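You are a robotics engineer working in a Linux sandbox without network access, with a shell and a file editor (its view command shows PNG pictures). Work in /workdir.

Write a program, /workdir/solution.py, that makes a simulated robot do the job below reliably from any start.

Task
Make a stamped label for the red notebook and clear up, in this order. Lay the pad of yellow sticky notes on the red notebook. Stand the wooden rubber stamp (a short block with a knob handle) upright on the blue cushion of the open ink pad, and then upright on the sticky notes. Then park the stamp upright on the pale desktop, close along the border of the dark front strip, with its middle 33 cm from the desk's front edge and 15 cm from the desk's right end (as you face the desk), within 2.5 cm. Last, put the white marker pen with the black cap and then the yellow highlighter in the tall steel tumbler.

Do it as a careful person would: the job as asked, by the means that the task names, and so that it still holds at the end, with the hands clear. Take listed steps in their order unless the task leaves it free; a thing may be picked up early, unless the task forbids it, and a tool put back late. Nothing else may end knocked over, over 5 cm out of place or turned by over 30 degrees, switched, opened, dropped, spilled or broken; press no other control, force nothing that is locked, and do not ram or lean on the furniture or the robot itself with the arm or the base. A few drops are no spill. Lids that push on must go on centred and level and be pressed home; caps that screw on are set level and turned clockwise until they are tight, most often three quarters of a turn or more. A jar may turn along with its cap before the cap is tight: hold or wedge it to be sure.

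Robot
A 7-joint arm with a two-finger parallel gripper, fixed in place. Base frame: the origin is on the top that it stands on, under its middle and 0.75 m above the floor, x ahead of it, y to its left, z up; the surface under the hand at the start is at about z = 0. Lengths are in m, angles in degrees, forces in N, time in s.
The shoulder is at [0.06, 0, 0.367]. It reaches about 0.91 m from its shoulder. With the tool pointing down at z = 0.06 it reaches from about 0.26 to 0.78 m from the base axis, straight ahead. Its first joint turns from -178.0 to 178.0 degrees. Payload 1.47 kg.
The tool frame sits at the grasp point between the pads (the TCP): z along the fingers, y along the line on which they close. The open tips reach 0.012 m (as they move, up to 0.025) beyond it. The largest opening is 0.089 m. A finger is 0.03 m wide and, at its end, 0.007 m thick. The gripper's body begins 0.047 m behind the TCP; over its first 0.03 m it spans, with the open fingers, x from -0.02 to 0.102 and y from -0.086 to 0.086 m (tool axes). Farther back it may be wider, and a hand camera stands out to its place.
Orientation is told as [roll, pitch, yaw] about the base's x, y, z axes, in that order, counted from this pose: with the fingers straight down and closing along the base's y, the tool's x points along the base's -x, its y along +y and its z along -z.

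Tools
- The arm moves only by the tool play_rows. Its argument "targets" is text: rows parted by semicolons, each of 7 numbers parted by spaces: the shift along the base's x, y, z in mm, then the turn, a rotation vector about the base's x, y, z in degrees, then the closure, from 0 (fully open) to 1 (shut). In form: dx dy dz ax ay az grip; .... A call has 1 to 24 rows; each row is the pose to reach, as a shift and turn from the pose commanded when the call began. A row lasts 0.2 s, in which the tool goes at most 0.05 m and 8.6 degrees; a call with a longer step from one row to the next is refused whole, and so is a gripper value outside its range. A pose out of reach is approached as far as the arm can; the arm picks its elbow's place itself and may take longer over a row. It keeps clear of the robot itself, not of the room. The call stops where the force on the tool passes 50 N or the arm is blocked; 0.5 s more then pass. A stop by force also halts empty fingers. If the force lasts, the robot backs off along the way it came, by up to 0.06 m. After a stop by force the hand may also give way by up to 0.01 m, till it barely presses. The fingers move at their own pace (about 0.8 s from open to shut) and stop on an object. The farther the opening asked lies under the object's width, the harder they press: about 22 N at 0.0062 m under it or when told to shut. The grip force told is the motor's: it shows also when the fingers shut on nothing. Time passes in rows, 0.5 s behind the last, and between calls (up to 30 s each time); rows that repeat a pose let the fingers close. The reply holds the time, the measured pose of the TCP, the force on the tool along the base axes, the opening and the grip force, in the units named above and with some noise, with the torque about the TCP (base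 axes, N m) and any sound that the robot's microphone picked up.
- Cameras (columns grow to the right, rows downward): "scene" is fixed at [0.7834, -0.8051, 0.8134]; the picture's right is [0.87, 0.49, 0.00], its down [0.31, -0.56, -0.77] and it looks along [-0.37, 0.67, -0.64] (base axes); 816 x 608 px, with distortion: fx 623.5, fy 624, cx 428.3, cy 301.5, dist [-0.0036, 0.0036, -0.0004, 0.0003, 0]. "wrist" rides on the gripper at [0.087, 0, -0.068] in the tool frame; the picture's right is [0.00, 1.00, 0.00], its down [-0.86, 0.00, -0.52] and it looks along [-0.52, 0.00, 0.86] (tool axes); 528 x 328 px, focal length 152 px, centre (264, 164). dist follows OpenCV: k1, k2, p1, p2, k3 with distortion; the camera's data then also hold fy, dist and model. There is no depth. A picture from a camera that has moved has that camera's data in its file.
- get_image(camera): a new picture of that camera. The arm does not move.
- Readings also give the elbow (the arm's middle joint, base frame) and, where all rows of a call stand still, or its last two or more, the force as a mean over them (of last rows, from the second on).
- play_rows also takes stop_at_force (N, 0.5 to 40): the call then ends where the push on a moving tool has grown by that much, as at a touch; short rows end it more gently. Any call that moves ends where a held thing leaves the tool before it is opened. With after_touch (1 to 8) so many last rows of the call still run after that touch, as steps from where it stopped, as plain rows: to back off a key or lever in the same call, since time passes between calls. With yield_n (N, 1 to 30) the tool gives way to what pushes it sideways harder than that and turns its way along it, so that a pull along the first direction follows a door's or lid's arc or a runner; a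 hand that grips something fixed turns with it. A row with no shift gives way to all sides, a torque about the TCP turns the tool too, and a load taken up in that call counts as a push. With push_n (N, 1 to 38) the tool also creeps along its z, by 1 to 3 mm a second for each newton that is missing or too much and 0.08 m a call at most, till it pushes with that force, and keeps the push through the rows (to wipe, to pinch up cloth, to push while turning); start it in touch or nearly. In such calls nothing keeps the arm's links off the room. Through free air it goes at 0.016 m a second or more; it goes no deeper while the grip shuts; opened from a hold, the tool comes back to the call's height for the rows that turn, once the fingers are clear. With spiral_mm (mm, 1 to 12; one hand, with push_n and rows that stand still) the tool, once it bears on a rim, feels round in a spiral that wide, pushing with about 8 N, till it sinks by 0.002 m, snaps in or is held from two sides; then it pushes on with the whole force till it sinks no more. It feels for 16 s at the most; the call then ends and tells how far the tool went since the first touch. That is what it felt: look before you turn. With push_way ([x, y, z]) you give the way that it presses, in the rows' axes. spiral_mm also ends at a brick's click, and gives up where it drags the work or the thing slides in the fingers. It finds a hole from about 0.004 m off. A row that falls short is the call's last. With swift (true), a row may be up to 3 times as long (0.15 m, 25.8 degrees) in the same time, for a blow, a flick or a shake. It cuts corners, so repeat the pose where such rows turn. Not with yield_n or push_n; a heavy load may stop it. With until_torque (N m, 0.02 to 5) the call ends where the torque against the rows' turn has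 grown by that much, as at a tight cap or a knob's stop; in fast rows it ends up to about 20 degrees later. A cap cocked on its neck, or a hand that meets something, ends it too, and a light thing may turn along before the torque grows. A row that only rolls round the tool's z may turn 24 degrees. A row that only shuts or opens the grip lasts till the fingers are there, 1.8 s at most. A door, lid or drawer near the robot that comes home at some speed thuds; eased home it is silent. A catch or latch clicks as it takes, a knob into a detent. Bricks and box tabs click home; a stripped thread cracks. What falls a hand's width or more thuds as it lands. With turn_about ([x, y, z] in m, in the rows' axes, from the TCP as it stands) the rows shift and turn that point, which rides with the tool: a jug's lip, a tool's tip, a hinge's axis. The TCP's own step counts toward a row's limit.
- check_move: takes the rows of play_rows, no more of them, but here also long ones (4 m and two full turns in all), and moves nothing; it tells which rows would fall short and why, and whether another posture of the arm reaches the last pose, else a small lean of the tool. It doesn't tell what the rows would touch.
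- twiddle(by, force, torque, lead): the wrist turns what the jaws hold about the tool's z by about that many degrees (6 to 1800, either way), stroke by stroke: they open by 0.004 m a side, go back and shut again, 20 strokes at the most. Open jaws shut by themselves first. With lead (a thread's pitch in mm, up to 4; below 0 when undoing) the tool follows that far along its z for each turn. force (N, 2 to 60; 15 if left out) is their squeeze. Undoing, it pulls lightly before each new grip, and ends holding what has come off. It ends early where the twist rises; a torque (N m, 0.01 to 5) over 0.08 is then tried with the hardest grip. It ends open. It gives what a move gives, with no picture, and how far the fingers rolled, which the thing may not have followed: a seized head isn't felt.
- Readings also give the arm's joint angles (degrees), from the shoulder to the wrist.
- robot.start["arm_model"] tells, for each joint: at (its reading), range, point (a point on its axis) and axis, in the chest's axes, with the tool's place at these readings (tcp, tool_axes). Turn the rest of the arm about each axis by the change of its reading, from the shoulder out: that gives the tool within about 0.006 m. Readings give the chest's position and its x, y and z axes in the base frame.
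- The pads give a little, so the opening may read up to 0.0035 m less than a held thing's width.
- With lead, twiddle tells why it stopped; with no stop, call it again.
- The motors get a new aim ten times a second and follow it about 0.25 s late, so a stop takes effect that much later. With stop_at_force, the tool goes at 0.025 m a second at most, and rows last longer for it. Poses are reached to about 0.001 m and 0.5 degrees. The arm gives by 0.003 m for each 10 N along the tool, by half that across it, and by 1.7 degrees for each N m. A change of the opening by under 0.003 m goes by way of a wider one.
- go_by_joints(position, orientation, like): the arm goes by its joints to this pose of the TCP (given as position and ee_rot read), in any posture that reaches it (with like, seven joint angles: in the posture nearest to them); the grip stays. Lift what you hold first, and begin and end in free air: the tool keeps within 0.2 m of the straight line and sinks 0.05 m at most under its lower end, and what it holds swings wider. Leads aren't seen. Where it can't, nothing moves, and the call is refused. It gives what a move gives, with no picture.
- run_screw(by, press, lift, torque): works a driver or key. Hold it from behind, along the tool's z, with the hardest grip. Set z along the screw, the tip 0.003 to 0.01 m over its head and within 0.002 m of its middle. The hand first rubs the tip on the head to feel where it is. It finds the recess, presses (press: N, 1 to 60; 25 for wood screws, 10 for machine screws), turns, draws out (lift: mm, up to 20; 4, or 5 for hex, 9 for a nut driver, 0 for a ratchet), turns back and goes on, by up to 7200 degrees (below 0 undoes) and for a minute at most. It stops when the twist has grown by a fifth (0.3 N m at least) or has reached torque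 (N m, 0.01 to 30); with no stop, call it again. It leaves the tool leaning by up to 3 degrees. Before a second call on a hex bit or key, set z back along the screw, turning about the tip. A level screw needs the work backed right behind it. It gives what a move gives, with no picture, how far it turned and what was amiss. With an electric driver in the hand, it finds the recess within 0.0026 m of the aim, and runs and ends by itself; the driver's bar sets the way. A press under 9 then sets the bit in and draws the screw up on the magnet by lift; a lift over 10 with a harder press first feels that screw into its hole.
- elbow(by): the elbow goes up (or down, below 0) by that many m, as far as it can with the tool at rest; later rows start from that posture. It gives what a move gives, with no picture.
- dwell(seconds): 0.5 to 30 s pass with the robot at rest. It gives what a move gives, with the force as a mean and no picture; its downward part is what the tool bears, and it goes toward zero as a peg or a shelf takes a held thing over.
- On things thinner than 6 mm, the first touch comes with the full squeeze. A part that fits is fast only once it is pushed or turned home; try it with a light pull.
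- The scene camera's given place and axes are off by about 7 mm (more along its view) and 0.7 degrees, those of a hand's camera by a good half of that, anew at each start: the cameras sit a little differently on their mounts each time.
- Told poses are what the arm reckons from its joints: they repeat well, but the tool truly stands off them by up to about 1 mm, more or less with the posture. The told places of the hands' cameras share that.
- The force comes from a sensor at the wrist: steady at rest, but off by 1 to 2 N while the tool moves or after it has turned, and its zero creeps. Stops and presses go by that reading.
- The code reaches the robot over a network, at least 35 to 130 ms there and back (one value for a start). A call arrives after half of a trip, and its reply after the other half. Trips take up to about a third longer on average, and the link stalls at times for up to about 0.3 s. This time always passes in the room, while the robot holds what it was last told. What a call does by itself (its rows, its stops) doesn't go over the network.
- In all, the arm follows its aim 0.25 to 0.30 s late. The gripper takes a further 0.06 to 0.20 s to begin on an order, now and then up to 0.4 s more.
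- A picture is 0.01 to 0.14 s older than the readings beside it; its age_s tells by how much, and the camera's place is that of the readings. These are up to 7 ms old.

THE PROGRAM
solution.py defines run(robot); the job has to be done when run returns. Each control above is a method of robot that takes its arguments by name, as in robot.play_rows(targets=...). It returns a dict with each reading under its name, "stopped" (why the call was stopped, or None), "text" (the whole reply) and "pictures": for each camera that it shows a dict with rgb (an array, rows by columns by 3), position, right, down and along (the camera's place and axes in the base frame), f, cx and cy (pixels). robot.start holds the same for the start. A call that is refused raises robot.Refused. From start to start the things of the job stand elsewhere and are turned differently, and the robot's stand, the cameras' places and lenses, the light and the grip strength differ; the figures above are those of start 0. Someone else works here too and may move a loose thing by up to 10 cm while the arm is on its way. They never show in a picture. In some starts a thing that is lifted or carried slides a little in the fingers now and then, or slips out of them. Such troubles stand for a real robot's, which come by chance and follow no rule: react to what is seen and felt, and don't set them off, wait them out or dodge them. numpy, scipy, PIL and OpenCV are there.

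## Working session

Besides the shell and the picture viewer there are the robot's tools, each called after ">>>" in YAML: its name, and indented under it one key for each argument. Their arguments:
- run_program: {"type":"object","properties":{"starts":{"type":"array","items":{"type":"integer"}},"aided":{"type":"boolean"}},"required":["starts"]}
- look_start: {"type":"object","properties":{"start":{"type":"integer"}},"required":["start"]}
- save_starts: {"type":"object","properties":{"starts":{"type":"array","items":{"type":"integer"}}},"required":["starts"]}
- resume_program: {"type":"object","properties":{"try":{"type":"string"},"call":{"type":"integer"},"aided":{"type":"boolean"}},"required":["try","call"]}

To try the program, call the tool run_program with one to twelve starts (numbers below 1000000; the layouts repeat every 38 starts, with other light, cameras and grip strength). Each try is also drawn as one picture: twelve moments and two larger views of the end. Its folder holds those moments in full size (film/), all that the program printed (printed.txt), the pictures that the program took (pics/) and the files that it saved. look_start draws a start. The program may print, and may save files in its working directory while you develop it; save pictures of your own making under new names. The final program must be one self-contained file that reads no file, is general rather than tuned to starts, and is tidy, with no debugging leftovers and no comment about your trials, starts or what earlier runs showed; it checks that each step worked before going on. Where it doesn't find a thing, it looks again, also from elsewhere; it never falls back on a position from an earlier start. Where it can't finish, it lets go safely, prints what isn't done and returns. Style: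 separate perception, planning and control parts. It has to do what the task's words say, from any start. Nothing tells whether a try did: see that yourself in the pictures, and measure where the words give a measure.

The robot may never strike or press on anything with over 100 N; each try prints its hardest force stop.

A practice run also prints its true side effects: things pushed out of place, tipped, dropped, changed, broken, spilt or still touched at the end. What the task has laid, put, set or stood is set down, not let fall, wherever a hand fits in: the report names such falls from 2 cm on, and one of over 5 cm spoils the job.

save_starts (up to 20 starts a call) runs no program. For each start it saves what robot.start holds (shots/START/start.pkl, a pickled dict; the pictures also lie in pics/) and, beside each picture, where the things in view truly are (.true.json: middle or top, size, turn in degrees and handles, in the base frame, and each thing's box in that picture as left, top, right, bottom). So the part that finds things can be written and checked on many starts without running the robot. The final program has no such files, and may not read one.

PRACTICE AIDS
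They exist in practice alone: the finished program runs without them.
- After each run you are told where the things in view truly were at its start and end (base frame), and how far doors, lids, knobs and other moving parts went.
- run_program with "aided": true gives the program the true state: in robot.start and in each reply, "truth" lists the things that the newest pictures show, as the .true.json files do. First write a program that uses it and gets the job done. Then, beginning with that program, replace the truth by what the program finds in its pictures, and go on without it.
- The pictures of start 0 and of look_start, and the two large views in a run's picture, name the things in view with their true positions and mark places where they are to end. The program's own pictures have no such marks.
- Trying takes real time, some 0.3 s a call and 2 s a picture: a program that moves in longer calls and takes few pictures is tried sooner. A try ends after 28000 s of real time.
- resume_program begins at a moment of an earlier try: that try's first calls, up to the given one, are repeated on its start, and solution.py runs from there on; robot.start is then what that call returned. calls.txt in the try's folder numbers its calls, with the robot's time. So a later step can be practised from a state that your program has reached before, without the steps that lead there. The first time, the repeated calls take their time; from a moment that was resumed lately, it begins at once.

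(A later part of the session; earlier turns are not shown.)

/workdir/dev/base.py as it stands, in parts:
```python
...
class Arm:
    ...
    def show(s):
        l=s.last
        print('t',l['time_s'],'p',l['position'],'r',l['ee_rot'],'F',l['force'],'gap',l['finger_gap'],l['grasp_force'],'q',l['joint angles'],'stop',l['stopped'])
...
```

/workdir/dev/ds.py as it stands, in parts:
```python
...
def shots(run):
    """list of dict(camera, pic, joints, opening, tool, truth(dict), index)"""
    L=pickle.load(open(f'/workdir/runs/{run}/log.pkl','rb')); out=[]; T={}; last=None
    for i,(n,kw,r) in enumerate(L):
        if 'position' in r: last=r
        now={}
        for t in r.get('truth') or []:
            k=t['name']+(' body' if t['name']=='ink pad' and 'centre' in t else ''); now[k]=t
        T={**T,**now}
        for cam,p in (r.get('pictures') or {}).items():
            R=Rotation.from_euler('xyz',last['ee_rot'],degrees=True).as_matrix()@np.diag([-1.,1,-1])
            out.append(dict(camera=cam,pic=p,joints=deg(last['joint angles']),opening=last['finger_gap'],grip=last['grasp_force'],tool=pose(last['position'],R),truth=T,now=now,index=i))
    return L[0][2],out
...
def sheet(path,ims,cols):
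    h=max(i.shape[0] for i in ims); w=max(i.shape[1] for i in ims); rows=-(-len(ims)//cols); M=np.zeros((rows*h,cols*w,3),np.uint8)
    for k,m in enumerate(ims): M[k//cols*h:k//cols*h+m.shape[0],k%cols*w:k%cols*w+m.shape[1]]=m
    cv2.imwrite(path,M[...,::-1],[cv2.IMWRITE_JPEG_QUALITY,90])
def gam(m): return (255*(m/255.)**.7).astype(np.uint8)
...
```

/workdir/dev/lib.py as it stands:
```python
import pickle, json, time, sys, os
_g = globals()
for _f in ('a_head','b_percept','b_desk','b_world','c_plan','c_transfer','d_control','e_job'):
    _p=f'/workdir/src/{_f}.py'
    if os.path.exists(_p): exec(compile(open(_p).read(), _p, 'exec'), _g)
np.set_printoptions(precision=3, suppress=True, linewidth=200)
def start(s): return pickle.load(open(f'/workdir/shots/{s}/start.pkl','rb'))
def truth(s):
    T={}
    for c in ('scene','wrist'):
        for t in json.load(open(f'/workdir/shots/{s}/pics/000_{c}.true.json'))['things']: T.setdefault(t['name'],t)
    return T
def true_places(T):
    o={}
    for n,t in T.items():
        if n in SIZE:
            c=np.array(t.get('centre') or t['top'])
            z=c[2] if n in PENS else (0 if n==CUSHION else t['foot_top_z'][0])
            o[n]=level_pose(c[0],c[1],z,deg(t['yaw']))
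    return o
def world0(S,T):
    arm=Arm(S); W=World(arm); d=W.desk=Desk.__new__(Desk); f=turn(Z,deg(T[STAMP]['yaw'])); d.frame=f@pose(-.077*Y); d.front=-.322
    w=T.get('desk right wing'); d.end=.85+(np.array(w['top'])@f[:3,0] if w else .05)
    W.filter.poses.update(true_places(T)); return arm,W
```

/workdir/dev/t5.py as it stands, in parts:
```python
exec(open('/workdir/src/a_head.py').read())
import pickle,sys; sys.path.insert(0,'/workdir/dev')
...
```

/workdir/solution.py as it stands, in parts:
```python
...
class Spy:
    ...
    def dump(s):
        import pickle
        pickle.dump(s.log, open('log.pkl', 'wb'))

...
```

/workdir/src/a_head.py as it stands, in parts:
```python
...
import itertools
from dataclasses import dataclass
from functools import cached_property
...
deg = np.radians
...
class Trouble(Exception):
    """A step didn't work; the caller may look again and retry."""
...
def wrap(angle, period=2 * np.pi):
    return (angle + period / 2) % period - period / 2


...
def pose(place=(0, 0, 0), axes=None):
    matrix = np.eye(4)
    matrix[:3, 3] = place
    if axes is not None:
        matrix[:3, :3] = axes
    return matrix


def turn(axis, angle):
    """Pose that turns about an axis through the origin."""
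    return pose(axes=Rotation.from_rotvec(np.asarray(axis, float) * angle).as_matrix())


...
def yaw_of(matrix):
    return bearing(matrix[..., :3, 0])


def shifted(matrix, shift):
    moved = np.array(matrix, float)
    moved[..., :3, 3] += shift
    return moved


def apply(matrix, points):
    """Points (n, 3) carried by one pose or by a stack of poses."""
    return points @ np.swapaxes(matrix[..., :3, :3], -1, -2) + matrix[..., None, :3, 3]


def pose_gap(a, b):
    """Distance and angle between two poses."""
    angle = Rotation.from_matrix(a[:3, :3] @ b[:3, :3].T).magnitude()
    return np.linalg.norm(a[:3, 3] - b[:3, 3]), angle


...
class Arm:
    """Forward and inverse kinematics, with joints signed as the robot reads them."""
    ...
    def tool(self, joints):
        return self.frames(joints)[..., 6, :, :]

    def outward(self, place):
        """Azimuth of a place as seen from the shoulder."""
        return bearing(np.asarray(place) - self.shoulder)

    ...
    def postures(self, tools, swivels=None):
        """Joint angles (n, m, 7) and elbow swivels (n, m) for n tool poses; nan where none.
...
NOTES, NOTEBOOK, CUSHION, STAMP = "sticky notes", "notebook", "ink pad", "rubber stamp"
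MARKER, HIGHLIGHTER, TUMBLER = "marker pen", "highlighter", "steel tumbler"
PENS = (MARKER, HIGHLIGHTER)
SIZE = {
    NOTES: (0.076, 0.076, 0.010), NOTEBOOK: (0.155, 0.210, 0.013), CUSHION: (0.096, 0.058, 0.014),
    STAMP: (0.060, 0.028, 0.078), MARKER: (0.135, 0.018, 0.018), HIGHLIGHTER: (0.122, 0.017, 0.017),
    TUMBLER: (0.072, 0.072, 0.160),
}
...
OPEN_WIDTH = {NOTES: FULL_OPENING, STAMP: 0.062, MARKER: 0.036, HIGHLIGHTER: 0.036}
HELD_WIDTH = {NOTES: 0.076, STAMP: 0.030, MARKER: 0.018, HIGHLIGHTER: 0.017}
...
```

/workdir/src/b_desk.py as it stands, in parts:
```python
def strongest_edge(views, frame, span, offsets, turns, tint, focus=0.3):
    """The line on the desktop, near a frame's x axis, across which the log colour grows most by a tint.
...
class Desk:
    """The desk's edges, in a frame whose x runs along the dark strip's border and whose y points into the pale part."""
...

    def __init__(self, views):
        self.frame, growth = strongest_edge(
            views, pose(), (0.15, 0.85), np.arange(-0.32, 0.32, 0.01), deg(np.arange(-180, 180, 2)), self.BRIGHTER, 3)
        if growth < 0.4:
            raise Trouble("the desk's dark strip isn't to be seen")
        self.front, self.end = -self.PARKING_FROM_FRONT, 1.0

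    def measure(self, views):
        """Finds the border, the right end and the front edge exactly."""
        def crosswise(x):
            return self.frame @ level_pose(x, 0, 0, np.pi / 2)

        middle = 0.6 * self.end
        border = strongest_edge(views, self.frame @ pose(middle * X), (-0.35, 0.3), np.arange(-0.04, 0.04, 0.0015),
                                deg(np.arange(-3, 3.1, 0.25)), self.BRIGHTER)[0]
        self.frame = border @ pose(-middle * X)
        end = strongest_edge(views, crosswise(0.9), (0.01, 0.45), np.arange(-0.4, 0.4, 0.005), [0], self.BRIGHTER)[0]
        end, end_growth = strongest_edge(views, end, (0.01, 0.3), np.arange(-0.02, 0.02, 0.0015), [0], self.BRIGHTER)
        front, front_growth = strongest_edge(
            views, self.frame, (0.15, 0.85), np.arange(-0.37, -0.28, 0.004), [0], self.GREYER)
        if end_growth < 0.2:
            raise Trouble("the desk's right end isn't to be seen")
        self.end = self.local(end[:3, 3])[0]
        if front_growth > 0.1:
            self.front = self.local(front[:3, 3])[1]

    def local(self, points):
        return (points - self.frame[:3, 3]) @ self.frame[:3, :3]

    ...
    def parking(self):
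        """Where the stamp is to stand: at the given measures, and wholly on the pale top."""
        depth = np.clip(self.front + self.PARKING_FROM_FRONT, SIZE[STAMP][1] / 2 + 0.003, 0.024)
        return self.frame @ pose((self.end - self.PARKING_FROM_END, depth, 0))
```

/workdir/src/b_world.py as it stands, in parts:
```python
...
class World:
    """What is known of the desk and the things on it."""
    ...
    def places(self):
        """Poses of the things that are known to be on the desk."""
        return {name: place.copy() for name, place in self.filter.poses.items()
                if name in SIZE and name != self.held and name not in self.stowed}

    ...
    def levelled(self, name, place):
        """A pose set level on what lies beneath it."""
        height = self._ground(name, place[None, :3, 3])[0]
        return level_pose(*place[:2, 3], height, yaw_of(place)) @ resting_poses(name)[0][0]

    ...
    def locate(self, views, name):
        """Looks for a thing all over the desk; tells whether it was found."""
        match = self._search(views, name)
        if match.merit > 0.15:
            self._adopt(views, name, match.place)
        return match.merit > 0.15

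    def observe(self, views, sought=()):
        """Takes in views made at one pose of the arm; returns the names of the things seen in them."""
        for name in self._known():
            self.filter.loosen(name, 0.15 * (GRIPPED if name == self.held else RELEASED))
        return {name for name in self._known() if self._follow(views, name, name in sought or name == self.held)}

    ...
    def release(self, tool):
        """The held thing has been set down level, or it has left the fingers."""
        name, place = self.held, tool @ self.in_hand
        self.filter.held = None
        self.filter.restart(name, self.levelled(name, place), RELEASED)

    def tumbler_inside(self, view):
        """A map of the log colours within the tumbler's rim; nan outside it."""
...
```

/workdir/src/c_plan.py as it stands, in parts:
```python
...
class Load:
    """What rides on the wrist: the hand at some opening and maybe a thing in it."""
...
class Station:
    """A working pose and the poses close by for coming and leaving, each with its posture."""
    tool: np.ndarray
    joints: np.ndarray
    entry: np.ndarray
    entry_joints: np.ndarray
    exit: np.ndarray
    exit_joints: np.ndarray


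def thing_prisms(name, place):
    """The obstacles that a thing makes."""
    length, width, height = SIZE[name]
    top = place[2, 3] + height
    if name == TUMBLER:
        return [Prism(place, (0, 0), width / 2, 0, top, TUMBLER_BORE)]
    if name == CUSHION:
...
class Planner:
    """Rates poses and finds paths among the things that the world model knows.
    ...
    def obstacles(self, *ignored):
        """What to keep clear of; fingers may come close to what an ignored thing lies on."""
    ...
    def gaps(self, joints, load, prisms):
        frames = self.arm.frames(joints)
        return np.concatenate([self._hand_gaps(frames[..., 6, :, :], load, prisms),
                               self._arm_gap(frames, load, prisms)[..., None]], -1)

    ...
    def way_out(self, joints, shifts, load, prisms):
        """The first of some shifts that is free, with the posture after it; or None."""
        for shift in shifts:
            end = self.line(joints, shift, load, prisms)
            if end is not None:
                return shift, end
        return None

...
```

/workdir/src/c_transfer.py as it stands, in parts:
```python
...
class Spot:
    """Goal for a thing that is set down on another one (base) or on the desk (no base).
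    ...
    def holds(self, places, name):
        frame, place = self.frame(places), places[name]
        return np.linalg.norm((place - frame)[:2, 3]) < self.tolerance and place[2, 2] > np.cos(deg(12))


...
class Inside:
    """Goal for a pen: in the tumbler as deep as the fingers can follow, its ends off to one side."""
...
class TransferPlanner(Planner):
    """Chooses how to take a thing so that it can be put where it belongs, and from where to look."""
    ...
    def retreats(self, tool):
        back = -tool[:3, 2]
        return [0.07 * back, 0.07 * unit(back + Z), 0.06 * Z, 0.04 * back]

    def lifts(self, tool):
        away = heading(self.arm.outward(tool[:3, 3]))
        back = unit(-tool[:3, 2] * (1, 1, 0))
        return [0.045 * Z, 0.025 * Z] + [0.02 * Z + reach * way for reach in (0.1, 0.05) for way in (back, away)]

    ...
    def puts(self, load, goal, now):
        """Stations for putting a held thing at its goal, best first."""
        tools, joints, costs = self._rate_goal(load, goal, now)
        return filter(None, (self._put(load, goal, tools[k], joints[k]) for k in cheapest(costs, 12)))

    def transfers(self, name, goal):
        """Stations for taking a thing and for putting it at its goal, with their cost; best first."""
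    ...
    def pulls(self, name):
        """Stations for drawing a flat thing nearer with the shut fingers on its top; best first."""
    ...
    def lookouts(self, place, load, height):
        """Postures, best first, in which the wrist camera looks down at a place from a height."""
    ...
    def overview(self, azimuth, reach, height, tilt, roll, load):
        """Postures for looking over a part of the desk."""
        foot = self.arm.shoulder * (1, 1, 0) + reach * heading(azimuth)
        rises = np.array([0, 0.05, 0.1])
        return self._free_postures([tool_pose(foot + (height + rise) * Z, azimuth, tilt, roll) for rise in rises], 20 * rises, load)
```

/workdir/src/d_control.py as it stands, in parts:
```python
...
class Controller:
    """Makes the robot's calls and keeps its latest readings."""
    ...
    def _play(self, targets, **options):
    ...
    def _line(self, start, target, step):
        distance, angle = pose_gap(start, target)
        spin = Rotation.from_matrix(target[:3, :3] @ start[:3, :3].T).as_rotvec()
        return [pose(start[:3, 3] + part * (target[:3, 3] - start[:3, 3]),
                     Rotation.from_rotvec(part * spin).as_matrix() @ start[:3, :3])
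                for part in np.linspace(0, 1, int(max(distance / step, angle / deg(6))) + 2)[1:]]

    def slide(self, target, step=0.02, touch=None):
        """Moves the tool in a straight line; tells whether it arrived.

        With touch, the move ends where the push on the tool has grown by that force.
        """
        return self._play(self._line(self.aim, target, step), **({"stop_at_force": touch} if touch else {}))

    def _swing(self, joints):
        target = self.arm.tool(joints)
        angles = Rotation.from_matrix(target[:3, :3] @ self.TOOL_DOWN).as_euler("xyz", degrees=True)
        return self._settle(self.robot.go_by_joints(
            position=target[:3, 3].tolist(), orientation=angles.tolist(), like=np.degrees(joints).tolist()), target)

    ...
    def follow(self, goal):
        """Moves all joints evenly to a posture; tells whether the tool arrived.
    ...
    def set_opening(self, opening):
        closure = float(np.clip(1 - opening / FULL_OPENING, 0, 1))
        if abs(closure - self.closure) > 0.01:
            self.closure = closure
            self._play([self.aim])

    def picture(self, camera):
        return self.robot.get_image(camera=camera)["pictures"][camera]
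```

```bash
cd /workdir && cat > src/e_job.py <<'E'


# =============================================================================
# The job
# =============================================================================

class Worker:
    """Moves, looks and handles things, checking each of its actions."""

    TRIES = 6
    TOUCH = 3.0
    BOTH = ("wrist", "scene")
    # Azimuth from the desk's long axis, reach, height, tilt and roll of the tool for looking over the desk.
    OVERVIEWS = [(deg(azimuth), reach, height, deg(tilt), deg(roll)) for azimuth, reach, height, tilt, roll in (
        (7, 0.42, 0.30, 15, -50), (-43, 0.42, 0.30, 15, 0), (-10, 0.68, 0.24, 25, 0),
        (-22, 0.66, 0.22, 30, 0), (10, 0.6, 0.22, 20, 0), (0, 0.3, 0.22, -10, 0),
        (-40, 0.26, 0.22, -10, 0), (-80, 0.3, 0.22, 0, 0), (-20, 0.46, 0.22, 10, 0))]
    FIRST_OVERVIEWS = 3

    def __init__(self, robot):
        self.arm = Arm(robot.start)
        self.control = Controller(robot, self.arm)
        self.world = World(self.arm)
        self.planner = TransferPlanner(self.arm, self.world)
        self.first_views = [self.view(camera, picture) for camera, picture in robot.start["pictures"].items()]
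        self.way_back = None

    # Moving

    @property
    def load(self):
        return Load(self.control.opening, self.world.held, self.world.in_hand)

    def check_hold(self):
        name = self.world.held
        if name and self.control.opening < 0.5 * HELD_WIDTH[name]:
            self.world.release(self.control.tool)
            raise Trouble(f"the {name} slipped out of the fingers")

    def expect(self, arrived):
        self.check_hold()
        if not arrived:
            raise Trouble(f"a move ended early ({self.control.readings['stopped'] or 'short of its aim'})")

    def go(self, joints):
        """Goes to a posture if there is a free way to it; tells whether there is."""
        route = self.planner.route(self.control.joints, joints, self.load, self.planner.obstacles())
        for posture in route or ():
            self.expect(self.control.follow(posture))
        return bool(route)

    def go_to_any(self, postures):
        return any(self.go(joints) for joints in postures[:3])

    def withdraw(self):
        """Draws the hand back from whatever it is close to."""
        control, prisms = self.control, self.planner.obstacles()
        if (self.planner.gaps(control.joints, self.load, prisms) < Planner.TRAVEL_GAPS).any():
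            shifts = self.planner.lifts(control.tool) if self.world.held else self.planner.retreats(control.tool)
            way = self.planner.way_out(control.joints, shifts, self.load, prisms)
            if way:
                control.slide(shifted(control.aim, way[0]), touch=4 * self.TOUCH)

    # Looking

    def view(self, camera, picture=None):
        control = self.control
        return self.world.view(camera, picture or control.picture(camera), control.joints, control.tool, control.opening)

    def look(self, *sought, cameras=BOTH):
        return self.world.observe([self.view(camera) for camera in cameras], sought)

    def tour(self, overviews, along=None):
        """Visits places for looking over the desk and yields the views from each."""
        along = yaw_of(self.world.desk.frame) if along is None else along
        for azimuth, *rest in overviews:
            if self.go_to_any(self.planner.overview(along + azimuth, *rest, self.load)):
                yield [self.view(camera) for camera in self.BOTH]

    def survey(self):
        """Finds the desk's edges and all the things."""
        world, views = self.world, self.first_views
        self.control.set_opening(0.01)
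        glances = self.tour([(azimuth, 0.4, 0.4, deg(15), 0) for azimuth in deg([0, -50, 50])], along=0)
        for more in itertools.chain([[]], glances):
            views += more
            world.desk = Desk.find(views)
            if world.desk:
                break
        else:
            raise Trouble("the desk's dark strip isn't to be seen")
        for more in self.tour(self.OVERVIEWS[:self.FIRST_OVERVIEWS]):
            views += more
        for more in itertools.chain([[]], self.tour(self.OVERVIEWS[self.FIRST_OVERVIEWS:])):
            views += more
            world.survey(views)
            if world.desk.measure([view for view in views if view.source == "wrist"]) and len(world.places()) == len(SIZE):
                return

    def look_down_at(self, name, height):
        """Looks at a thing from above, following it if it lies elsewhere; returns the wrist's view if it is seen."""
        for _ in range(3):
            place = self.world.places()[name]
            if not self.go_to_any(self.planner.lookouts(place[:3, 3] + SIZE[name][2] * Z, self.load, height)):
                break
            views = [self.view(camera) for camera in self.BOTH]
            if name not in self.world.observe(views, [name]):
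                break
            if not self.has_moved(name, place, 0.012 if name == TUMBLER else 0.04, np.pi):
                return views[0]
        return None

    def find(self, name):
        """Looks for a thing where it was, then all over the desk; returns a view of it from above."""
        view = name in self.world.places() and (self.look_down_at(name, 0.2) or self.look_down_at(name, 0.32))
        for views in () if view else self.tour(self.OVERVIEWS):
            view = self.world.locate(views, name) and self.look_down_at(name, 0.2)
            if view:
                break
        if not view:
            raise Trouble(f"the {name} isn't to be seen")
        return view

    def has_moved(self, name, before, distance, angle):
        shift, spin = pose_gap(before, self.world.places()[name])
        return shift > distance or (spin > angle and name != TUMBLER)

    # Handling

    def pull_nearer(self, name):
        """Draws a flat thing towards the robot with the fingertips on its top."""
        self.control.set_opening(0)
        for station in itertools.islice(self.planner.pulls(name), 3):
            planned = self.world.places()[name]
            if self.go(station.entry_joints):
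                self.look(name)
                if not self.has_moved(name, planned, 0.008, np.pi):
                    self.expect(self.control.slide(station.tool @ pose(-0.012 * Z)))
                    self.control.slide(station.tool @ pose(0.003 * Z), step=0.0015, touch=self.TOUCH)
                    self.control.wipe((station.exit - station.tool)[:3, 3], 2 * self.TOUCH)
                    self.expect(self.control.slide(shifted(self.control.aim, 0.04 * Z)))
                return
        raise Trouble(f"the {name} is out of reach")

    def approach(self, name, goal):
        """Brings the open hand near a thing; returns the station for taking it, or None if it needs another try."""
        planned = self.world.places()[name]
        for pick, _, cost in itertools.islice(self.planner.transfers(name, goal), 8):
            if name == NOTES and cost > 4 and any(self.planner.pulls(name)):
                break
            self.control.set_opening(OPEN_WIDTH[name])
            if self.go(pick.entry_joints):
                if name not in self.look(name):
                    self.find(name)
                    if self.has_moved(name, planned, 0.012, deg(10)) or not self.go(pick.entry_joints):
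                        return None
                if self.has_moved(name, planned, 0.012, deg(10)):
                    return None
                return pick.following(planned, self.world.places()[name], turning=name != STAMP)
        if name != NOTES:
            raise Trouble(f"there is no way to take the {name}")
        self.pull_nearer(name)
        self.find(name)
        return None

    def grasp(self, name, pick):
        """Closes in on a thing and grips it; backs off and tells so if it isn't between the fingers."""
        control, seen = self.control, self.world.places()[name]
        self.expect(control.slide(pick.entry))
        if control.slide(pick.tool, touch=2 * self.TOUCH):
            self.look(name, cameras=["wrist"])
            if not self.has_moved(name, seen, 0.006, deg(10)):
                control.set_opening(0)
                if abs(control.opening - HELD_WIDTH[name]) < 0.006:
                    return True
                control.set_opening(OPEN_WIDTH[name])
        self.expect(control.slide(pick.entry))
        self.find(name)
        return False

    def take(self, name, goal):
        """Takes a thing in such a way that it can be put at its goal."""
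        for _ in range(self.TRIES):
            pick = self.approach(name, goal)
            if pick and self.grasp(name, pick):
                self.way_back = Spot(None, self.world.levelled(name, self.world.places()[name]), 0.02, 0.05, 2 * np.pi)
                self.world.take(name, self.control.tool)
                self.expect(self.control.slide(pick.exit))
                self.look()
                return
        raise Trouble(f"the {name} couldn't be taken")

    def bring(self, goal):
        """Carries the held thing to just above its goal and lines it up by sight; returns the station there."""
        control, looked = self.control, False
        for _ in range(self.TRIES):
            for station in itertools.islice(self.planner.puts(self.load, goal, control.joints), 4):
                distance, angle = pose_gap(control.tool, station.entry)
                if looked and distance < 0.015 and angle < deg(8):
                    self.expect(control.slide(station.entry))
                    return station
                if self.go(station.entry_joints):
                    break
            else:
                raise Trouble(f"there is no way to put down the {self.world.held}")
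            looked = True
            if goal.base not in self.look(goal.base) and goal.base:
                planned = self.world.places()[goal.base]
                self.find(goal.base)
                looked = not self.has_moved(goal.base, planned, 0.008, np.pi) and self.go(station.entry_joints)
        raise Trouble(f"the {self.world.held} couldn't be lined up")

    def let_go(self, retreat):
        self.control.set_opening(OPEN_WIDTH[self.world.held])
        self.world.release(self.control.tool)
        self.expect(self.control.slide(shifted(self.control.aim, retreat)))

    def set_down(self, goal):
        """Lowers the held thing at its goal till it touches, and lets go."""
        station = self.bring(goal)
        self.expect(self.control.slide(shifted(station.tool, 0.012 * Z), touch=2 * self.TOUCH))
        self.control.slide(shifted(station.tool, -0.012 * Z), step=0.0015, touch=self.TOUCH)
        self.check_hold()
        self.let_go((station.exit - station.tool)[:3, 3])

    def put_back(self):
        """Frees the hand: sets the held thing down where it came from, or else right below."""
        try:
            self.set_down(self.way_back)
        except Trouble:
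            if self.world.held:
                self.control.slide(shifted(self.control.aim, -self.control.aim[2, 3] * Z), step=0.004, touch=self.TOUCH)
                self.let_go(0.06 * Z)


class Job(Worker):
    """The task's steps in their order."""

    def __init__(self, robot):
        super().__init__(robot)
        self.empty_looks = {}

    def place(self, name, goal):
        """Puts a thing on its spot and sees that it is there."""
        if self.world.held != name:
            if goal.base and goal.base not in self.world.places():
                self.find(goal.base)
            self.find(name)
            self.take(name, goal)
        self.set_down(goal)
        if name not in self.look(name):
            self.find(name)
        if not goal.holds(self.world.places(), name):
            raise Trouble(f"the {name} isn't where it should be")

    def is_stowed(self, name):
        """Looks into the tumbler; tells whether it has come to hold a pen since the pen was first taken."""
        inside = self.world.tumbler_inside(self.find(TUMBLER))
        if name in self.world.handled and changed_share(self.empty_looks.setdefault(name, inside), inside) > 0.025:
            self.world.stowed.add(name)
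        self.empty_looks[name] = inside
        return name in self.world.stowed

    def stow(self, name, goal):
        """Puts a pen into the tumbler and sees that it is there."""
        if self.world.held != name:
            if self.is_stowed(name):
                return
            self.find(name)
            self.take(name, goal)
        station = self.bring(goal)
        self.control.slide(station.tool, step=0.004, touch=self.TOUCH)
        self.check_hold()
        if self.control.tool[2, 3] > station.tool[2, 3] + 0.025:
            goal.side += deg(120)
            self.expect(self.control.slide(station.entry))
            raise Trouble(f"the {name} met something on its way into the tumbler")
        self.let_go((station.exit - station.tool)[:3, 3])
        if not self.is_stowed(name):
            raise Trouble(f"the {name} isn't in the tumbler")

    def attempt(self, action, name, goal):
        """Tries a step several times; tells whether it worked."""
        for tries in range(self.TRIES):
            try:
                if tries:
                    self.withdraw()
                    if self.world.held and (tries % 2 == 0 or self.world.held not in self.look()):
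                        self.put_back()
                action(name, goal)
                return True
            except Trouble as trouble:
                print(f"Trouble: {trouble}.")
        return False

    def steps(self):
        """Each step as its words, its action, its thing and its goal."""
        def top(base):
            return pose(SIZE[base][2] * Z)

        side = self.arm.outward(self.world.places().get(TUMBLER, pose())[:3, 3])
        return [
            ("lay the sticky notes on the notebook", self.place, NOTES, Spot(NOTEBOOK, top(NOTEBOOK), 0.015, 0.04, np.pi / 2)),
            ("stand the stamp on the ink pad", self.place, STAMP, Spot(CUSHION, top(CUSHION), 0.005, 0.015, np.pi, 1.0)),
            ("stand the stamp on the sticky notes", self.place, STAMP, Spot(NOTES, top(NOTES), 0.005, 0.018, np.pi / 2)),
            ("park the stamp", self.place, STAMP, Spot(None, self.world.desk.parking(), 0.006, 0.012, np.pi, 2.0)),
            ("put the marker pen in the tumbler", self.stow, MARKER, Inside(side, -0.007, 0.015)),
            ("put the highlighter in the tumbler", self.stow, HIGHLIGHTER, Inside(side + np.pi, 0.014, 0.012))]

    def work(self):
        """Does the steps; returns the words of those that aren't done."""
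        self.survey()
        steps = self.steps()
        for k, (_, action, name, goal) in enumerate(steps):
            if not self.attempt(action, name, goal):
                return [words for words, *_ in steps[k:]]
        undone = []
        for words, action, name, goal in (steps[0], steps[3]):
            self.find(name)
            if not goal.holds(self.world.places(), name) and not self.attempt(action, name, goal):
                undone.append(words)
        return undone

    def finish(self):
        """Leaves the hand empty and clear of the desk."""
        self.withdraw()
        if self.world.held:
            self.put_back()
        if self.world.desk:
            azimuth, *rest = self.OVERVIEWS[1]
            self.go_to_any(self.planner.overview(yaw_of(self.world.desk.frame) + azimuth, *rest, self.load))


def run(robot):
    job = Job(robot)
    for part in (job.work, job.finish):
        try:
            for words in part() or ():
                print(f"Not done: {words}.")
        except (Trouble, robot.Refused) as trouble:
            print(f"Not finished: {trouble}.")
E
python3 - <<'E'
def sub(path, a, b, n=1):
    s=open(path).read(); assert s.count(a)>=1, (path,a); open(path,'w').write(s.replace(a,b) if n==0 else s.replace(a,b,n))
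sub('/workdir/src/b_desk.py','''    def __init__(self, views):
        self.frame, growth = strongest_edge(
            views, pose(), (0.15, 0.85), np.arange(-0.32, 0.32, 0.01), deg(np.arange(-180, 180, 2)), self.BRIGHTER, 3)
        if growth < 0.4:
            raise Trouble("the desk's dark strip isn't to be seen")
        self.front, self.end = -self.PARKING_FROM_FRONT, 1.0
''','''    def __init__(self, frame):
        self.frame, self.front, self.end = frame, -self.PARKING_FROM_FRONT, np.inf

    @classmethod
    def find(cls, views):
        """The desk with its border placed roughly, or None if the views don't show it."""
        frame, growth = strongest_edge(
            views, pose(), (0.15, 0.85), np.arange(-0.32, 0.32, 0.01), deg(np.arange(-180, 180, 2)), cls.BRIGHTER, 3)
        return cls(frame) if growth > 0.4 else None
''')
sub('/workdir/src/b_desk.py','''"""Finds the border, the right end and the front edge exactly."""''','''"""Finds the border, the right end and the front edge exactly; tells whether the end was seen."""''')
sub('/workdir/src/b_desk.py','middle = 0.6 * self.end','middle = 0.6')
sub('/workdir/src/b_desk.py','''        if end_growth < 0.2:
            raise Trouble("the desk's right end isn't to be seen")
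        self.end = self.local(end[:3, 3])[0]
        if front_growth > 0.1:
            self.front = self.local(front[:3, 3])[1]
''','''        if end_growth > 0.2:
            self.end = self.local(end[:3, 3])[0]
        if front_growth > 0.1:
            self.front = self.local(front[:3, 3])[1]
        return end_growth > 0.2
''')
sub('/workdir/src/b_desk.py','''        depth = np.clip(''','''        if np.isinf(self.end):
            raise Trouble("the desk's right end isn't to be seen")
        depth = np.clip(''')
sub('/workdir/src/c_plan.py','''    exit_joints: np.ndarray

''','''    exit_joints: np.ndarray

    def following(self, before, after, turning):
        """The station after the thing that it was planned for has proved to lie a little elsewhere."""
        spin = turn(Z, turning * wrap(yaw_of(after) - yaw_of(before)))
        motion = pose(after[:3, 3]) @ spin @ pose(-before[:3, 3])
        return replace(self, tool=motion @ self.tool, entry=motion @ self.entry, exit=motion @ self.exit)

''')
sub('/workdir/src/a_head.py','from dataclasses import dataclass','from dataclasses import dataclass, replace')
sub('/workdir/src/d_control.py','''    def _swing(self''','''    def wipe(self, shift, force):
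        """Moves the tool along a level top while it presses down on it."""
        self._play(self._line(self.aim, shifted(self.aim, shift), 0.004), push_n=force, push_way=[0, 0, -1])
        self.aim = self.tool

    def _swing(self''')
E
cat > dev/spy.py <<'E'


import builtins, time as _time, pickle as _pickle, traceback as _tb
_trace=open('trace.txt','w')
def trace(*a): builtins.print(*a,file=_trace,flush=True)
def print(*a): trace(*a); builtins.print(*a)
class Spy:
    """Development only: logs the calls."""
    def __init__(s, robot):
        s._r = robot; s.start = robot.start; s.Refused = robot.Refused; s.log = []; s.truth = {}; s.watch=None; s.last=robot.start; s.now={}
        s._truth(robot.start); s.log.append(('start', {}, robot.start)); s.n=0
    def _truth(s, r):
        for t in r.get('truth') or []:
            n=t['name']+(' body' if t['name']=='ink pad' and 'centre' in t else ''); o=s.truth.get(n)
            if o and n in SIZE and n!=s.watch:
                a,b=np.array(o.get('centre') or o['top']),np.array(t.get('centre') or t['top'])
                if np.abs(a-b).max()>.004: print('   MOVED',n,a,o['yaw'],'->',b,t['yaw'])
            s.truth[n] = t
    def __getattr__(s, name):
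        f = getattr(s._r, name)
        def call(**kw):
            try: r = f(**kw); s.n+=1
            except s.Refused as e:
                trace('   REFUSED', name, str(e)[:40], np.round(kw.get('position',0),3).tolist()); raise
            s._truth(r); s.log.append((name, kw, r))
            if 'position' in r:
                s.last=r
                std={'stopped','text','time_s','position','ee_rot','force','wrist_torque','finger_gap','grasp_force','joint angles','elbow','chest position','chest axes','truth','pictures',"joints allow a turn about the tool's z of"}
                x = {k:v for k,v in r.items() if k not in std and k!='mean force' and not k.startswith('stopped')}
                dq = ' dq%.0f'%np.abs(np.array(kw['like'])-r['joint angles']).max() if 'like' in kw else ''
                trace('   #%d %s t%.1f p%s F%s g%.1f/%.0f q%s%s %s %s' % (s.n,name[:4], r['time_s'], np.round(np.array(r['position'])*1000).astype(int).tolist(), r['force'], r['finger_gap']*1000, r['grasp_force'], np.round(r['joint angles']).astype(int).tolist(), dq, (r['stopped'] or '')[:60], x or ''))
            return r
        return call
def _err(spy,W,n,tool):
    t=spy.truth.get(n)
    if n not in W.filter.poses: return 'NONE'
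    p=W.filter.place(n,tool); c=apply(p,np.array([[0,0,0 if n in PENS else SIZE[n][2]*(1 if n==CUSHION else .5)]]))[0]
    if not t: return '@%s y%.0f t%.0f'%(np.round(1000*c).astype(int).tolist(),np.degrees(yaw_of(p)),np.degrees(np.arcsin(abs(p[2,0])) if n in PENS else np.arccos(min(1,p[2,2]))))
    return 'e%s y%.0f/%.0f t%.0f/%s'%(np.round(1000*(c-(t.get('centre') or t['top']))).astype(int).tolist(),np.degrees(yaw_of(p)),t['yaw'],np.degrees(np.arcsin(abs(p[2,0])) if n in PENS else np.arccos(min(1,p[2,2]))),t.get('tilt'))
def _wrap(cls,name,after=None,before=None):
    f=getattr(cls,name)
    def g(self,*a,**k):
        if before: before(self,*a,**k)
        t=_time.process_time(); r=f(self,*a,**k)
        if after: after(self,r,_time.process_time()-t,*a,**k)
        return r
    setattr(cls,name,g)
_run=run
def run(robot):
    spy=Spy(robot)
    _wrap(World,'observe',lambda W,r,dt,views,sought=():trace('   #%d look %s %.1fs seen %s |'%(spy.n,''.join(v.source[0] for v in views),dt,''.join(sorted(n[:2] if n!=TUMBLER else 'tu' for n in r))),
        ' | '.join('%s%s %s'%(n[:6],'' if n in r else ' UNSEEN',_err(spy,W,n,views[0].tool)) for n in {*sought,W.held}-{None})))
    _wrap(World,'survey',lambda W,r,dt,views:trace('   survey %.0fs'%dt,' | '.join(n[:6]+' '+_err(spy,W,n,None) for n in W.ORDER)))
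    _wrap(World,'_adopt',lambda W,r,dt,views,n,p:trace('      adopt',n,_err(spy,W,n,views[0].tool)) if len(views)<3 else None)
    _wrap(Desk,'measure',lambda d,r,dt,v:trace('   desk %.1f border %.3f front %.3f end %.3f'%(np.degrees(yaw_of(d.frame)),d.frame[:3,3]@d.frame[:3,1],d.front,d.end+d.frame[:3,3]@d.frame[:3,0])))
    def step(J,action,name,goal): spy.watch=name; trace('STEP',name,goal.base)
    _wrap(Job,'attempt',before=step)
    for m in ('find','approach','grasp','bring','put_back','pull_nearer','let_go','withdraw'):
        _wrap(Worker,m,before=lambda J,*a,m=m:trace(' '+m,a[0] if a and isinstance(a[0],str) else ''))
    global changed_share
    cs=changed_share
    def changed_share(a,b): r=cs(a,b); trace('   changed %.3f'%r); return r
    try: _run(spy)
    except Exception: print(_tb.format_exc()[-900:])
    finally:
        _pickle.dump(spy.log, open('log.pkl', 'wb')); trace('cpu %.0f'%_time.process_time())
E
cat > build.sh <<'E'
#!/bin/sh
cd /workdir
cat src/a_head.py src/b_percept.py src/b_desk.py src/b_world.py src/c_plan.py src/c_transfer.py src/d_control.py src/e_job.py > solution.py
[ "$1" = dev ] && cat dev/spy.py >> solution.py
python3 -c "import ast;ast.parse(open('solution.py').read())" && wc -l solution.py
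E
chmod +x build.sh; ./build.sh dev
```

```text
2027 solution.py
```

>>> run_program:
  starts: [38,18]
  aided: true

```text
start 38: the program ran to its end; ended at 275 s after 192 calls; force stops 0; side effects: none; picture: runs/012_start38/film.png
truly, at the start (base frame, m): sticky notes middle [0.655, -0.348, 0.005], turned 160.0 degrees; notebook middle [0.453, -0.243, 0.007], turned 99.0 degrees; rubber stamp middle [0.756, -0.152, 0.039], turned 0.0 degrees; ink pad top [0.713, 0.104, 0.014], turned -150.0 degrees; marker pen middle [0.375, 0.082, 0.009], turned -151.0 degrees; steel tumbler middle [0.516, 0.063, 0.08], turned 106.0 degrees; highlighter middle [0.139, -0.174, 0.009], turned -82.0 degrees
truly, at the end (base frame, m): sticky notes middle [0.453, -0.241, 0.018], turned -80.0 degrees; notebook middle [0.453, -0.243, 0.007], turned 99.0 degrees; rubber stamp middle [0.75, -0.06, 0.039], turned 0.0 degrees; ink pad top [0.713, 0.104, 0.014], turned -150.0 degrees; steel tumbler middle [0.516, 0.063, 0.08], turned 106.0 degrees; highlighter middle [0.511, 0.073, 0.065], turned 114.0 degrees
truly, parts that move: black disc case lid turns from 0 (shut) to 170 (open) degrees: -0 at the start, -0 to -0 on the way, -0 at the end; right charger spring contact slides from 0 (shut) to 4 (open) mm: -0 at the start, -0 to -0 on the way, -0 at the end; white disc case lid turns from 0 (shut) to 170 (open) degrees: -0 at the start, -0 to -0 on the way, -0 at the end; disc write button slides from 0 (shut) to 2 (open) mm: -0 at the start, -0 to -0 on the way, -0 at the end; disc writer lid turns from 0 (shut) to 100 (open) degrees: -0 at the start, -0 to -0 on the way, -0 at the end
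Trouble: there is no way to put down the highlighter.
Trouble: there is no way to put down the highlighter.
   MOVED marker pen [0.504 0.058 0.072] -161.0 -> [0.506 0.053 0.072] -136.0
   MOVED marker pen [0.506 0.053 0.072] -136.0 -> [0.51  0.049 0.072] -115.0
   MOVED marker pen [0.508 0.047 0.072] -118.0 -> [0.513 0.048 0.072] -99.0

start 18: the program ran to its end; ended at 293 s after 211 calls; force stops 0; side effects: none; picture: runs/012_start18/film.png
truly, at the start (base frame, m): sticky notes middle [0.855, -0.275, 0.005], turned -66.0 degrees; notebook middle [0.342, -0.339, 0.007], turned -86.0 degrees; rubber stamp middle [0.516, -0.172, 0.039], turned 0.0 degrees; ink pad top [0.61, 0.061, 0.014], turned -37.0 degrees; marker pen middle [0.238, -0.036, 0.009], turned 65.0 degrees; steel tumbler middle [0.34, 0.117, 0.08], turned 86.0 degrees; highlighter middle [0.409, -0.159, 0.009], turned -49.0 degrees
truly, at the end (base frame, m): sticky notes middle [0.344, -0.342, 0.018], turned -176.0 degrees; notebook middle [0.342, -0.339, 0.007], turned -86.0 degrees; rubber stamp middle [0.75, -0.06, 0.039], turned 0.0 degrees; ink pad top [0.611, 0.061, 0.014], turned -37.0 degrees; marker pen middle [0.35, 0.109, 0.071], turned 126.0 degrees; steel tumbler middle [0.34, 0.117, 0.08], turned 86.0 degrees; highlighter middle [0.325, 0.113, 0.065], turned 82.0 degrees
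truly, parts that move: black disc case lid turns from 0 (shut) to 170 (open) degrees: -0 at the start, -0 to -0 on the way, -0 at the end; right charger spring contact slides from 0 (shut) to 4 (open) mm: -0 at the start, -0 to -0 on the way, -0 at the end; white disc case lid turns from 0 (shut) to 170 (open) degrees: -0 at the start, -0 to -0 on the way, -0 at the end; disc writer lid turns from 0 (shut) to 100 (open) degrees: -0 at the start, -0 to -0 on the way, -0 at the end; disc write button slides from 0 (shut) to 2 (open) mm: -0 at the start, -0 to -0 on the way, -0 at the end; left charger spring contact slides from 0 (shut) to 4 (open) mm: -0 at the start, -0 to -0 on the way, -0 at the end
Trouble: a move ended early (short of its aim).
```

```bash
cd /workdir; grep -v '^   #[0-9]* \(go_b\|play\)\|REFUSED' runs/012_start38/trace.txt | cut -c1-170; grep -B8 -A6 'short of its aim' runs/012_start18/trace.txt | cut -c1-200; grep -A14 pull_nearer runs/012_start18/trace.txt | cut -c1-200; tail -1 runs/012_start18/trace.txt
```

```text
   survey 22s notebo e[0, 0, -1] y99/99 t0/0 | sticky e[-1, -2, 0] y70/160 t0/0 | ink pa e[0, -1, 0] y-150/-150 t1/None | highli e[-2, -1, 0] y-81/-82 t0/0 | rubber e[-2,
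   desk 0.0 border -0.078 front -0.322 end 0.900
STEP sticky notes notebook
 find sticky notes
   #13 look ws 0.3s seen hiinmanorusttu | sticky e[-1, -3, 0] y70/160 t0/0
 approach sticky notes
   #17 look ws 0.4s seen hiinmanorusttu | sticky e[-1, -3, 0] y70/160 t0/0
 grasp sticky notes
   #20 look w 0.1s seen st | sticky e[-2, -3, 0] y70/160 t0/0
   #24 look ws 0.5s seen hiinmanorusttu | sticky e[-1, -2, 0] y70/160 t1/0
 bring 
   #27 look ws 0.7s seen hiinmanorusttu | notebo e[-1, 1, -1] y99/99 t0/0 | sticky e[-1, -2, 1] y-171/-80 t0/1
 let_go 
   #34 look ws 0.3s seen hiinmanorusttu | sticky e[-1, -1, 0] y-170/-80 t0/0
STEP rubber stamp ink pad
 find rubber stamp
   #37 look ws 0.3s seen hiinmanorusttu | rubber e[-2, -1, 0] y-180/0 t1/0
 approach rubber stamp
      adopt rubber stamp e[-1, 0, 0] y-2/0 t0/0
   #41 look ws 0.5s seen hiinmanorusttu | rubber e[-1, 0, 0] y-2/0 t0/0
 approach rubber stamp
   #44 look ws 0.4s seen hiinmanorusttu | rubber e[-2, 0, 0] y-2/0 t0/0
 grasp rubber stamp
   #47 look w 0.3s seen inmarutu | rubber e[-1, -1, 0] y-1/0 t0/0
   #51 look ws 0.7s seen hiinmanorusttu | rubber e[0, 0, 2] y-1/0 t0/2
 bring 
   #54 look ws 0.8s seen hiinmanorusttu | rubber e[0, -3, 1] y30/31 t0/1 | ink pa e[0, -1, 0] y-150/-150 t1/None
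 let_go 
   #61 look ws 1.3s seen hiinmanorusttu | rubber e[0, -2, 0] y31/31 t0/0
STEP rubber stamp sticky notes
 find rubber stamp
   #64 look ws 1.3s seen hiinmanorusttu | rubber e[-1, -2, 0] y32/31 t0/0
 approach rubber stamp
   #67 look ws 1.2s seen hiinmanorusttu | rubber e[0, -2, 0] y32/31 t0/0
 grasp rubber stamp
   #70 look w 1.5s seen innorutu | rubber e[0, -2, -1] y32/31 t0/0
   #74 look ws 0.7s seen hiinmanorusttu | rubber e[0, -1, -1] y32/31 t1/0
 bring 
   #77 look ws 0.9s seen hiinmanorusttu | rubber e[-1, -1, 0] y9/9 t1/1 | sticky e[-1, -1, 0] y-171/-80 t0/0
 let_go 
   #84 look ws 0.9s seen hiinmanorusttu | rubber e[-1, -2, 0] y9/9 t0/0
STEP rubber stamp None
 find rubber stamp
   #87 look ws 0.9s seen hiinmanorusttu | rubber e[-1, -1, 0] y9/9 t0/0
 approach rubber stamp
   #90 look ws 1.0s seen hiinmanorusttu | rubber e[-1, -1, 0] y8/9 t0/0
 grasp rubber stamp
   #93 look w 1.0s seen hinorust | rubber e[0, -1, 0] y9/9 t0/0
   #97 look ws 0.9s seen hiinmanorusttu | rubber e[-1, -1, 0] y9/9 t1/0
 bring 
   #100 look ws 0.8s seen hiinmanorusttu | rubber e[0, -2, 0] y0/0 t1/1
 let_go 
   #107 look ws 1.1s seen hiinmanorusttu | rubber e[0, -2, 1] y0/0 t0/0
STEP marker pen steel tumbler
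 find steel tumbler
   #110 look ws 0.3s seen hiinmanorusttu | steel  e[0, -1, -1] y-7/106 t0/0
 find marker pen
   #113 look ws 0.9s seen hiinmanorusttu | marker e[1, -1, 0] y-152/-151 t0/0
 approach marker pen
   #117 look ws 1.1s seen hiinmanorusttu | marker e[1, -1, 0] y-152/-151 t0/0
 grasp marker pen
   #120 look w 0.7s seen mano | marker e[1, -1, 0] y-152/-151 t0/0
   #124 look ws 0.7s seen hiinmanorusttu | marker e[1, -2, -1] y-151/-151 t0/0
 bring 
   #128 look ws 0.6s seen hiinmanorusttu | marker e[1, -2, -1] y3/6 t80/86 | steel  e[0, -2, -1] y-6/106 t0/0
 let_go 
 find steel tumbler
   #137 look ws 1.1s seen hiinnorusttu | steel  e[0, -2, -1] y-6/106 t0/0
   changed 0.091
STEP highlighter steel tumbler
 find steel tumbler
   #140 look ws 0.3s seen hiinnorusttu | steel  e[0, -2, -1] y-6/106 t0/0
 find highlighter
   #143 look ws 0.5s seen hiinnorusttu | highli e[-2, -1, 1] y-81/-82 t1/0
 approach highlighter
   #147 look ws 0.4s seen hiinnorusttu | highli e[-1, -1, 1] y-81/-82 t1/0
 grasp highlighter
   #150 look w 0.2s seen no | highli UNSEEN e[-43, 53, 1] y-81/-76 t1/18
 find highlighter
      adopt highlighter e[-2, 0, 0] y-77/-77 t0/18
   #157 look ws 0.4s seen hiinnorusttu | highli e[-2, 0, 0] y-77/-77 t0/18
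   #161 look ws 0.4s seen hiinnorusttu | highli e[-2, 0, 0] y-77/-77 t0/18
 approach highlighter
   #164 look ws 0.4s seen hiinnorusttu | highli e[-1, 0, 0] y-77/-77 t0/18
 grasp highlighter
   #167 look w 0.3s seen hino | highli e[-1, 0, 0] y-77/-77 t0/18
   #171 look ws 0.3s seen hiinnorusttu | highli e[0, -1, 1] y-77/-77 t1/19
 bring 
      adopt highlighter e[1, -41, 8] y90/-45 t4/92
   #175 look ws 0.6s seen hiinnorusttu | steel  e[0, -2, -1] y-5/106 t0/0 | highli e[1, -40, 8] y90/-45 t4/92
Trouble: there is no way to put down the highlighter.
 withdraw 
   #177 look ws 0.3s seen hiinnorusttu | highli e[1, -42, 8] y90/-46 t3/92
 bring 
Trouble: there is no way to put down the highlighter.
 withdraw 
 put_back 
 bring 
   MOVED marker pen [0.504 0.058 0.072] -161.0 -> [0.506 0.053 0.072] -136.0
   MOVED marker pen [0.506 0.053 0.072] -136.0 -> [0.51  0.049 0.072] -115.0
 let_go 
   MOVED marker pen [0.508 0.047 0.072] -118.0 -> [0.513 0.048 0.072] -99.0
 find steel tumbler
   #185 look ws 0.4s seen innorusttu | steel  e[0, -2, -1] y-5/106 t0/0
   changed 0.262
 find sticky notes
   #188 look ws 0.3s seen innorusttu | sticky e[-1, -1, 1] y-171/-80 t0/0
 find rubber stamp
   #191 look ws 0.8s seen innorusttu | rubber e[-1, -2, 1] y2/0 t0/0
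 withdraw 
cpu 67
 pull_nearer sticky notes
   #14 play t35.3 p[806, -261, 112] F[0.5, 0.7, 0.0] g0.0/22 q[-18, 67, -2, 57, 2, 31, -1]  
   #15 go_b t36.8 p[785, -253, 92] F[0.5, 1.1, -0.5] g0.0/22 q[-19, 62, 0, 81, 3, -3, -3] dq3  
   #17 look ws 0.3s seen hiinmanorusttu | sticky e[-1, -2, 0] y24/-66 t0/0
   #18 play t38.7 p[820, -265, 48] F[0.3, 0.3, -0.9] g0.0/23 q[-19, 76, -1, 60, 3, 3, -2]  
   #19 play t41.7 p[829, -268, 38] F[-0.3, 0.3, 1.1] g0.0/22 q[-19, 81, -1, 53, 3, 6, -2] stopped in row 10: the force on the tool changed by as much  
   #20 play t45.6 p[774, -249, 38] F[1.6, -0.2, 5.6] g0.0/22 q[-19, 68, 0, 80, 3, -9, -3]  
   #21 play t46.7 p[771, -248, 72] F[-0.3, 0.3, -0.6] g0.0/22 q[-19, 62, 0, 84, 3, -7, -3]  
Trouble: a move ended early (short of its aim).
 withdraw 
 find sticky notes
   #22 go_b t48.6 p[807, -260, 112] F[-0.2, 0.2, 0.1] g0.0/23 q[-18, 67, -1, 57, 2, 31, -1] dq2  
      adopt sticky notes e[-1, -2, 0] y24/-66 t0/0
   #24 look ws 0.4s seen hiinmanorusttu | sticky e[-1, -2, 0] y24/-66 t0/0
   #25 go_b t50.7 p[750, -241, 112] F[0.2, 0.2, 0.0] g0.0/22 q[-18, 53, -1, 84, 3, 18, -2] dq3  
 pull_nearer sticky notes
   #14 play t35.3 p[806, -261, 112] F[0.5, 0.7, 0.0] g0.0/22 q[-18, 67, -2, 57, 2, 31, -1]  
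   #15 go_b t36.8 p[785, -253, 92] F[0.5, 1.1, -0.5] g0.0/22 q[-19, 62, 0, 81, 3, -3, -3] dq3  
   #17 look ws 0.3s seen hiinmanorusttu | sticky e[-1, -2, 0] y24/-66 t0/0
   #18 play t38.7 p[820, -265, 48] F[0.3, 0.3, -0.9] g0.0/23 q[-19, 76, -1, 60, 3, 3, -2]  
   #19 play t41.7 p[829, -268, 38] F[-0.3, 0.3, 1.1] g0.0/22 q[-19, 81, -1, 53, 3, 6, -2] stopped in row 10: the force on the tool changed by as much  
   #20 play t45.6 p[774, -249, 38] F[1.6, -0.2, 5.6] g0.0/22 q[-19, 68, 0, 80, 3, -9, -3]  
   #21 play t46.7 p[771, -248, 72] F[-0.3, 0.3, -0.6] g0.0/22 q[-19, 62, 0, 84, 3, -7, -3]  
Trouble: a move ended early (short of its aim).
 withdraw 
 find sticky notes
   #22 go_b t48.6 p[807, -260, 112] F[-0.2, 0.2, 0.1] g0.0/23 q[-18, 67, -1, 57, 2, 31, -1] dq2  
      adopt sticky notes e[-1, -2, 0] y24/-66 t0/0
   #24 look ws 0.4s seen hiinmanorusttu | sticky e[-1, -2, 0] y24/-66 t0/0
   #25 go_b t50.7 p[750, -241, 112] F[0.2, 0.2, 0.0] g0.0/22 q[-18, 53, -1, 84, 3, 18, -2] dq3  
cpu 65
```

```bash
cd /workdir; ls -l --time-style=full-iso runs/012_start38/pics/*.png | awk '{print $7,$9}' | sed 's/\.[0-9]* .*\// /' | sed -n '1,14p;$p' | tr '\n' ';'; echo; ls -l --time-style=full-iso runs/012_start18/pics/*.png | awk '{print $7,$9}' | sed 's/\.[0-9]* .*\// /' | sed -n '1,4p;$p' | tr '\n' ';'; ls runs/012_start38/pics/*.png | wc -l
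cat > dev/replay.py <<'E'
# re-run the job on a logged run: the recorded replies are fed back as long as the calls agree in kind
from ds import *
class Done(Exception): pass
class Fake:
    class Refused(Exception): pass
    def __init__(s,run):
        s.L=pickle.load(open(f'/workdir/runs/{run}/log.pkl','rb')); s.start=s.L[0][2]; s.n=0; s.stop=10**9
    def __getattr__(s,name):
        def call(**kw):
            if s.n+1>=len(s.L) or s.n>=s.stop: raise Done()
            n,k,r=s.L[s.n+1]
            if name=='go_by_joints' and (n!=name or np.linalg.norm(np.subtract(k['position'],kw['position']))>.003): raise s.Refused()
            if n!=name: raise Done('diverged at %d: %s vs %s'%(s.n,name,n))
            s.n+=1; return r
        return call
E
cat > dev/show.py <<'E'
from ds import *
run=sys.argv[1]; idx=set(map(int,sys.argv[2:])); S,sh=shots(run)
ims=[gam(cv2.resize(s['pic']['rgb'],None,fx=608/s['pic']['rgb'].shape[0],fy=608/s['pic']['rgb'].shape[0],interpolation=cv2.INTER_CUBIC)) for s in sh if s['index'] in idx]
sheet('/tmp/show.jpg',ims,2)
E
cd dev; python3 show.py 012_start38 174 175
```

```text
00:00:00 000_scene.png;00:00:00 000_wrist.png;00:00:00 003_wrist.png;00:00:00 004_scene.png;00:00:00 006_wrist.png;00:00:00 007_scene.png;00:00:00 009_wrist.png;00:00:00 010_scene.png;00:00:00 013_wrist.png;00:00:00 014_scene.png;00:00:00 017_wrist.png;00:00:00 018_scene.png;00:00:00 021_wrist.png;00:00:00 025_wrist.png;00:00:00 204_scene.png;
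00:00:00 000_scene.png;00:00:00 000_wrist.png;00:00:00 003_wrist.png;00:00:00 004_scene.png;00:00:00 226_scene.png;93
```

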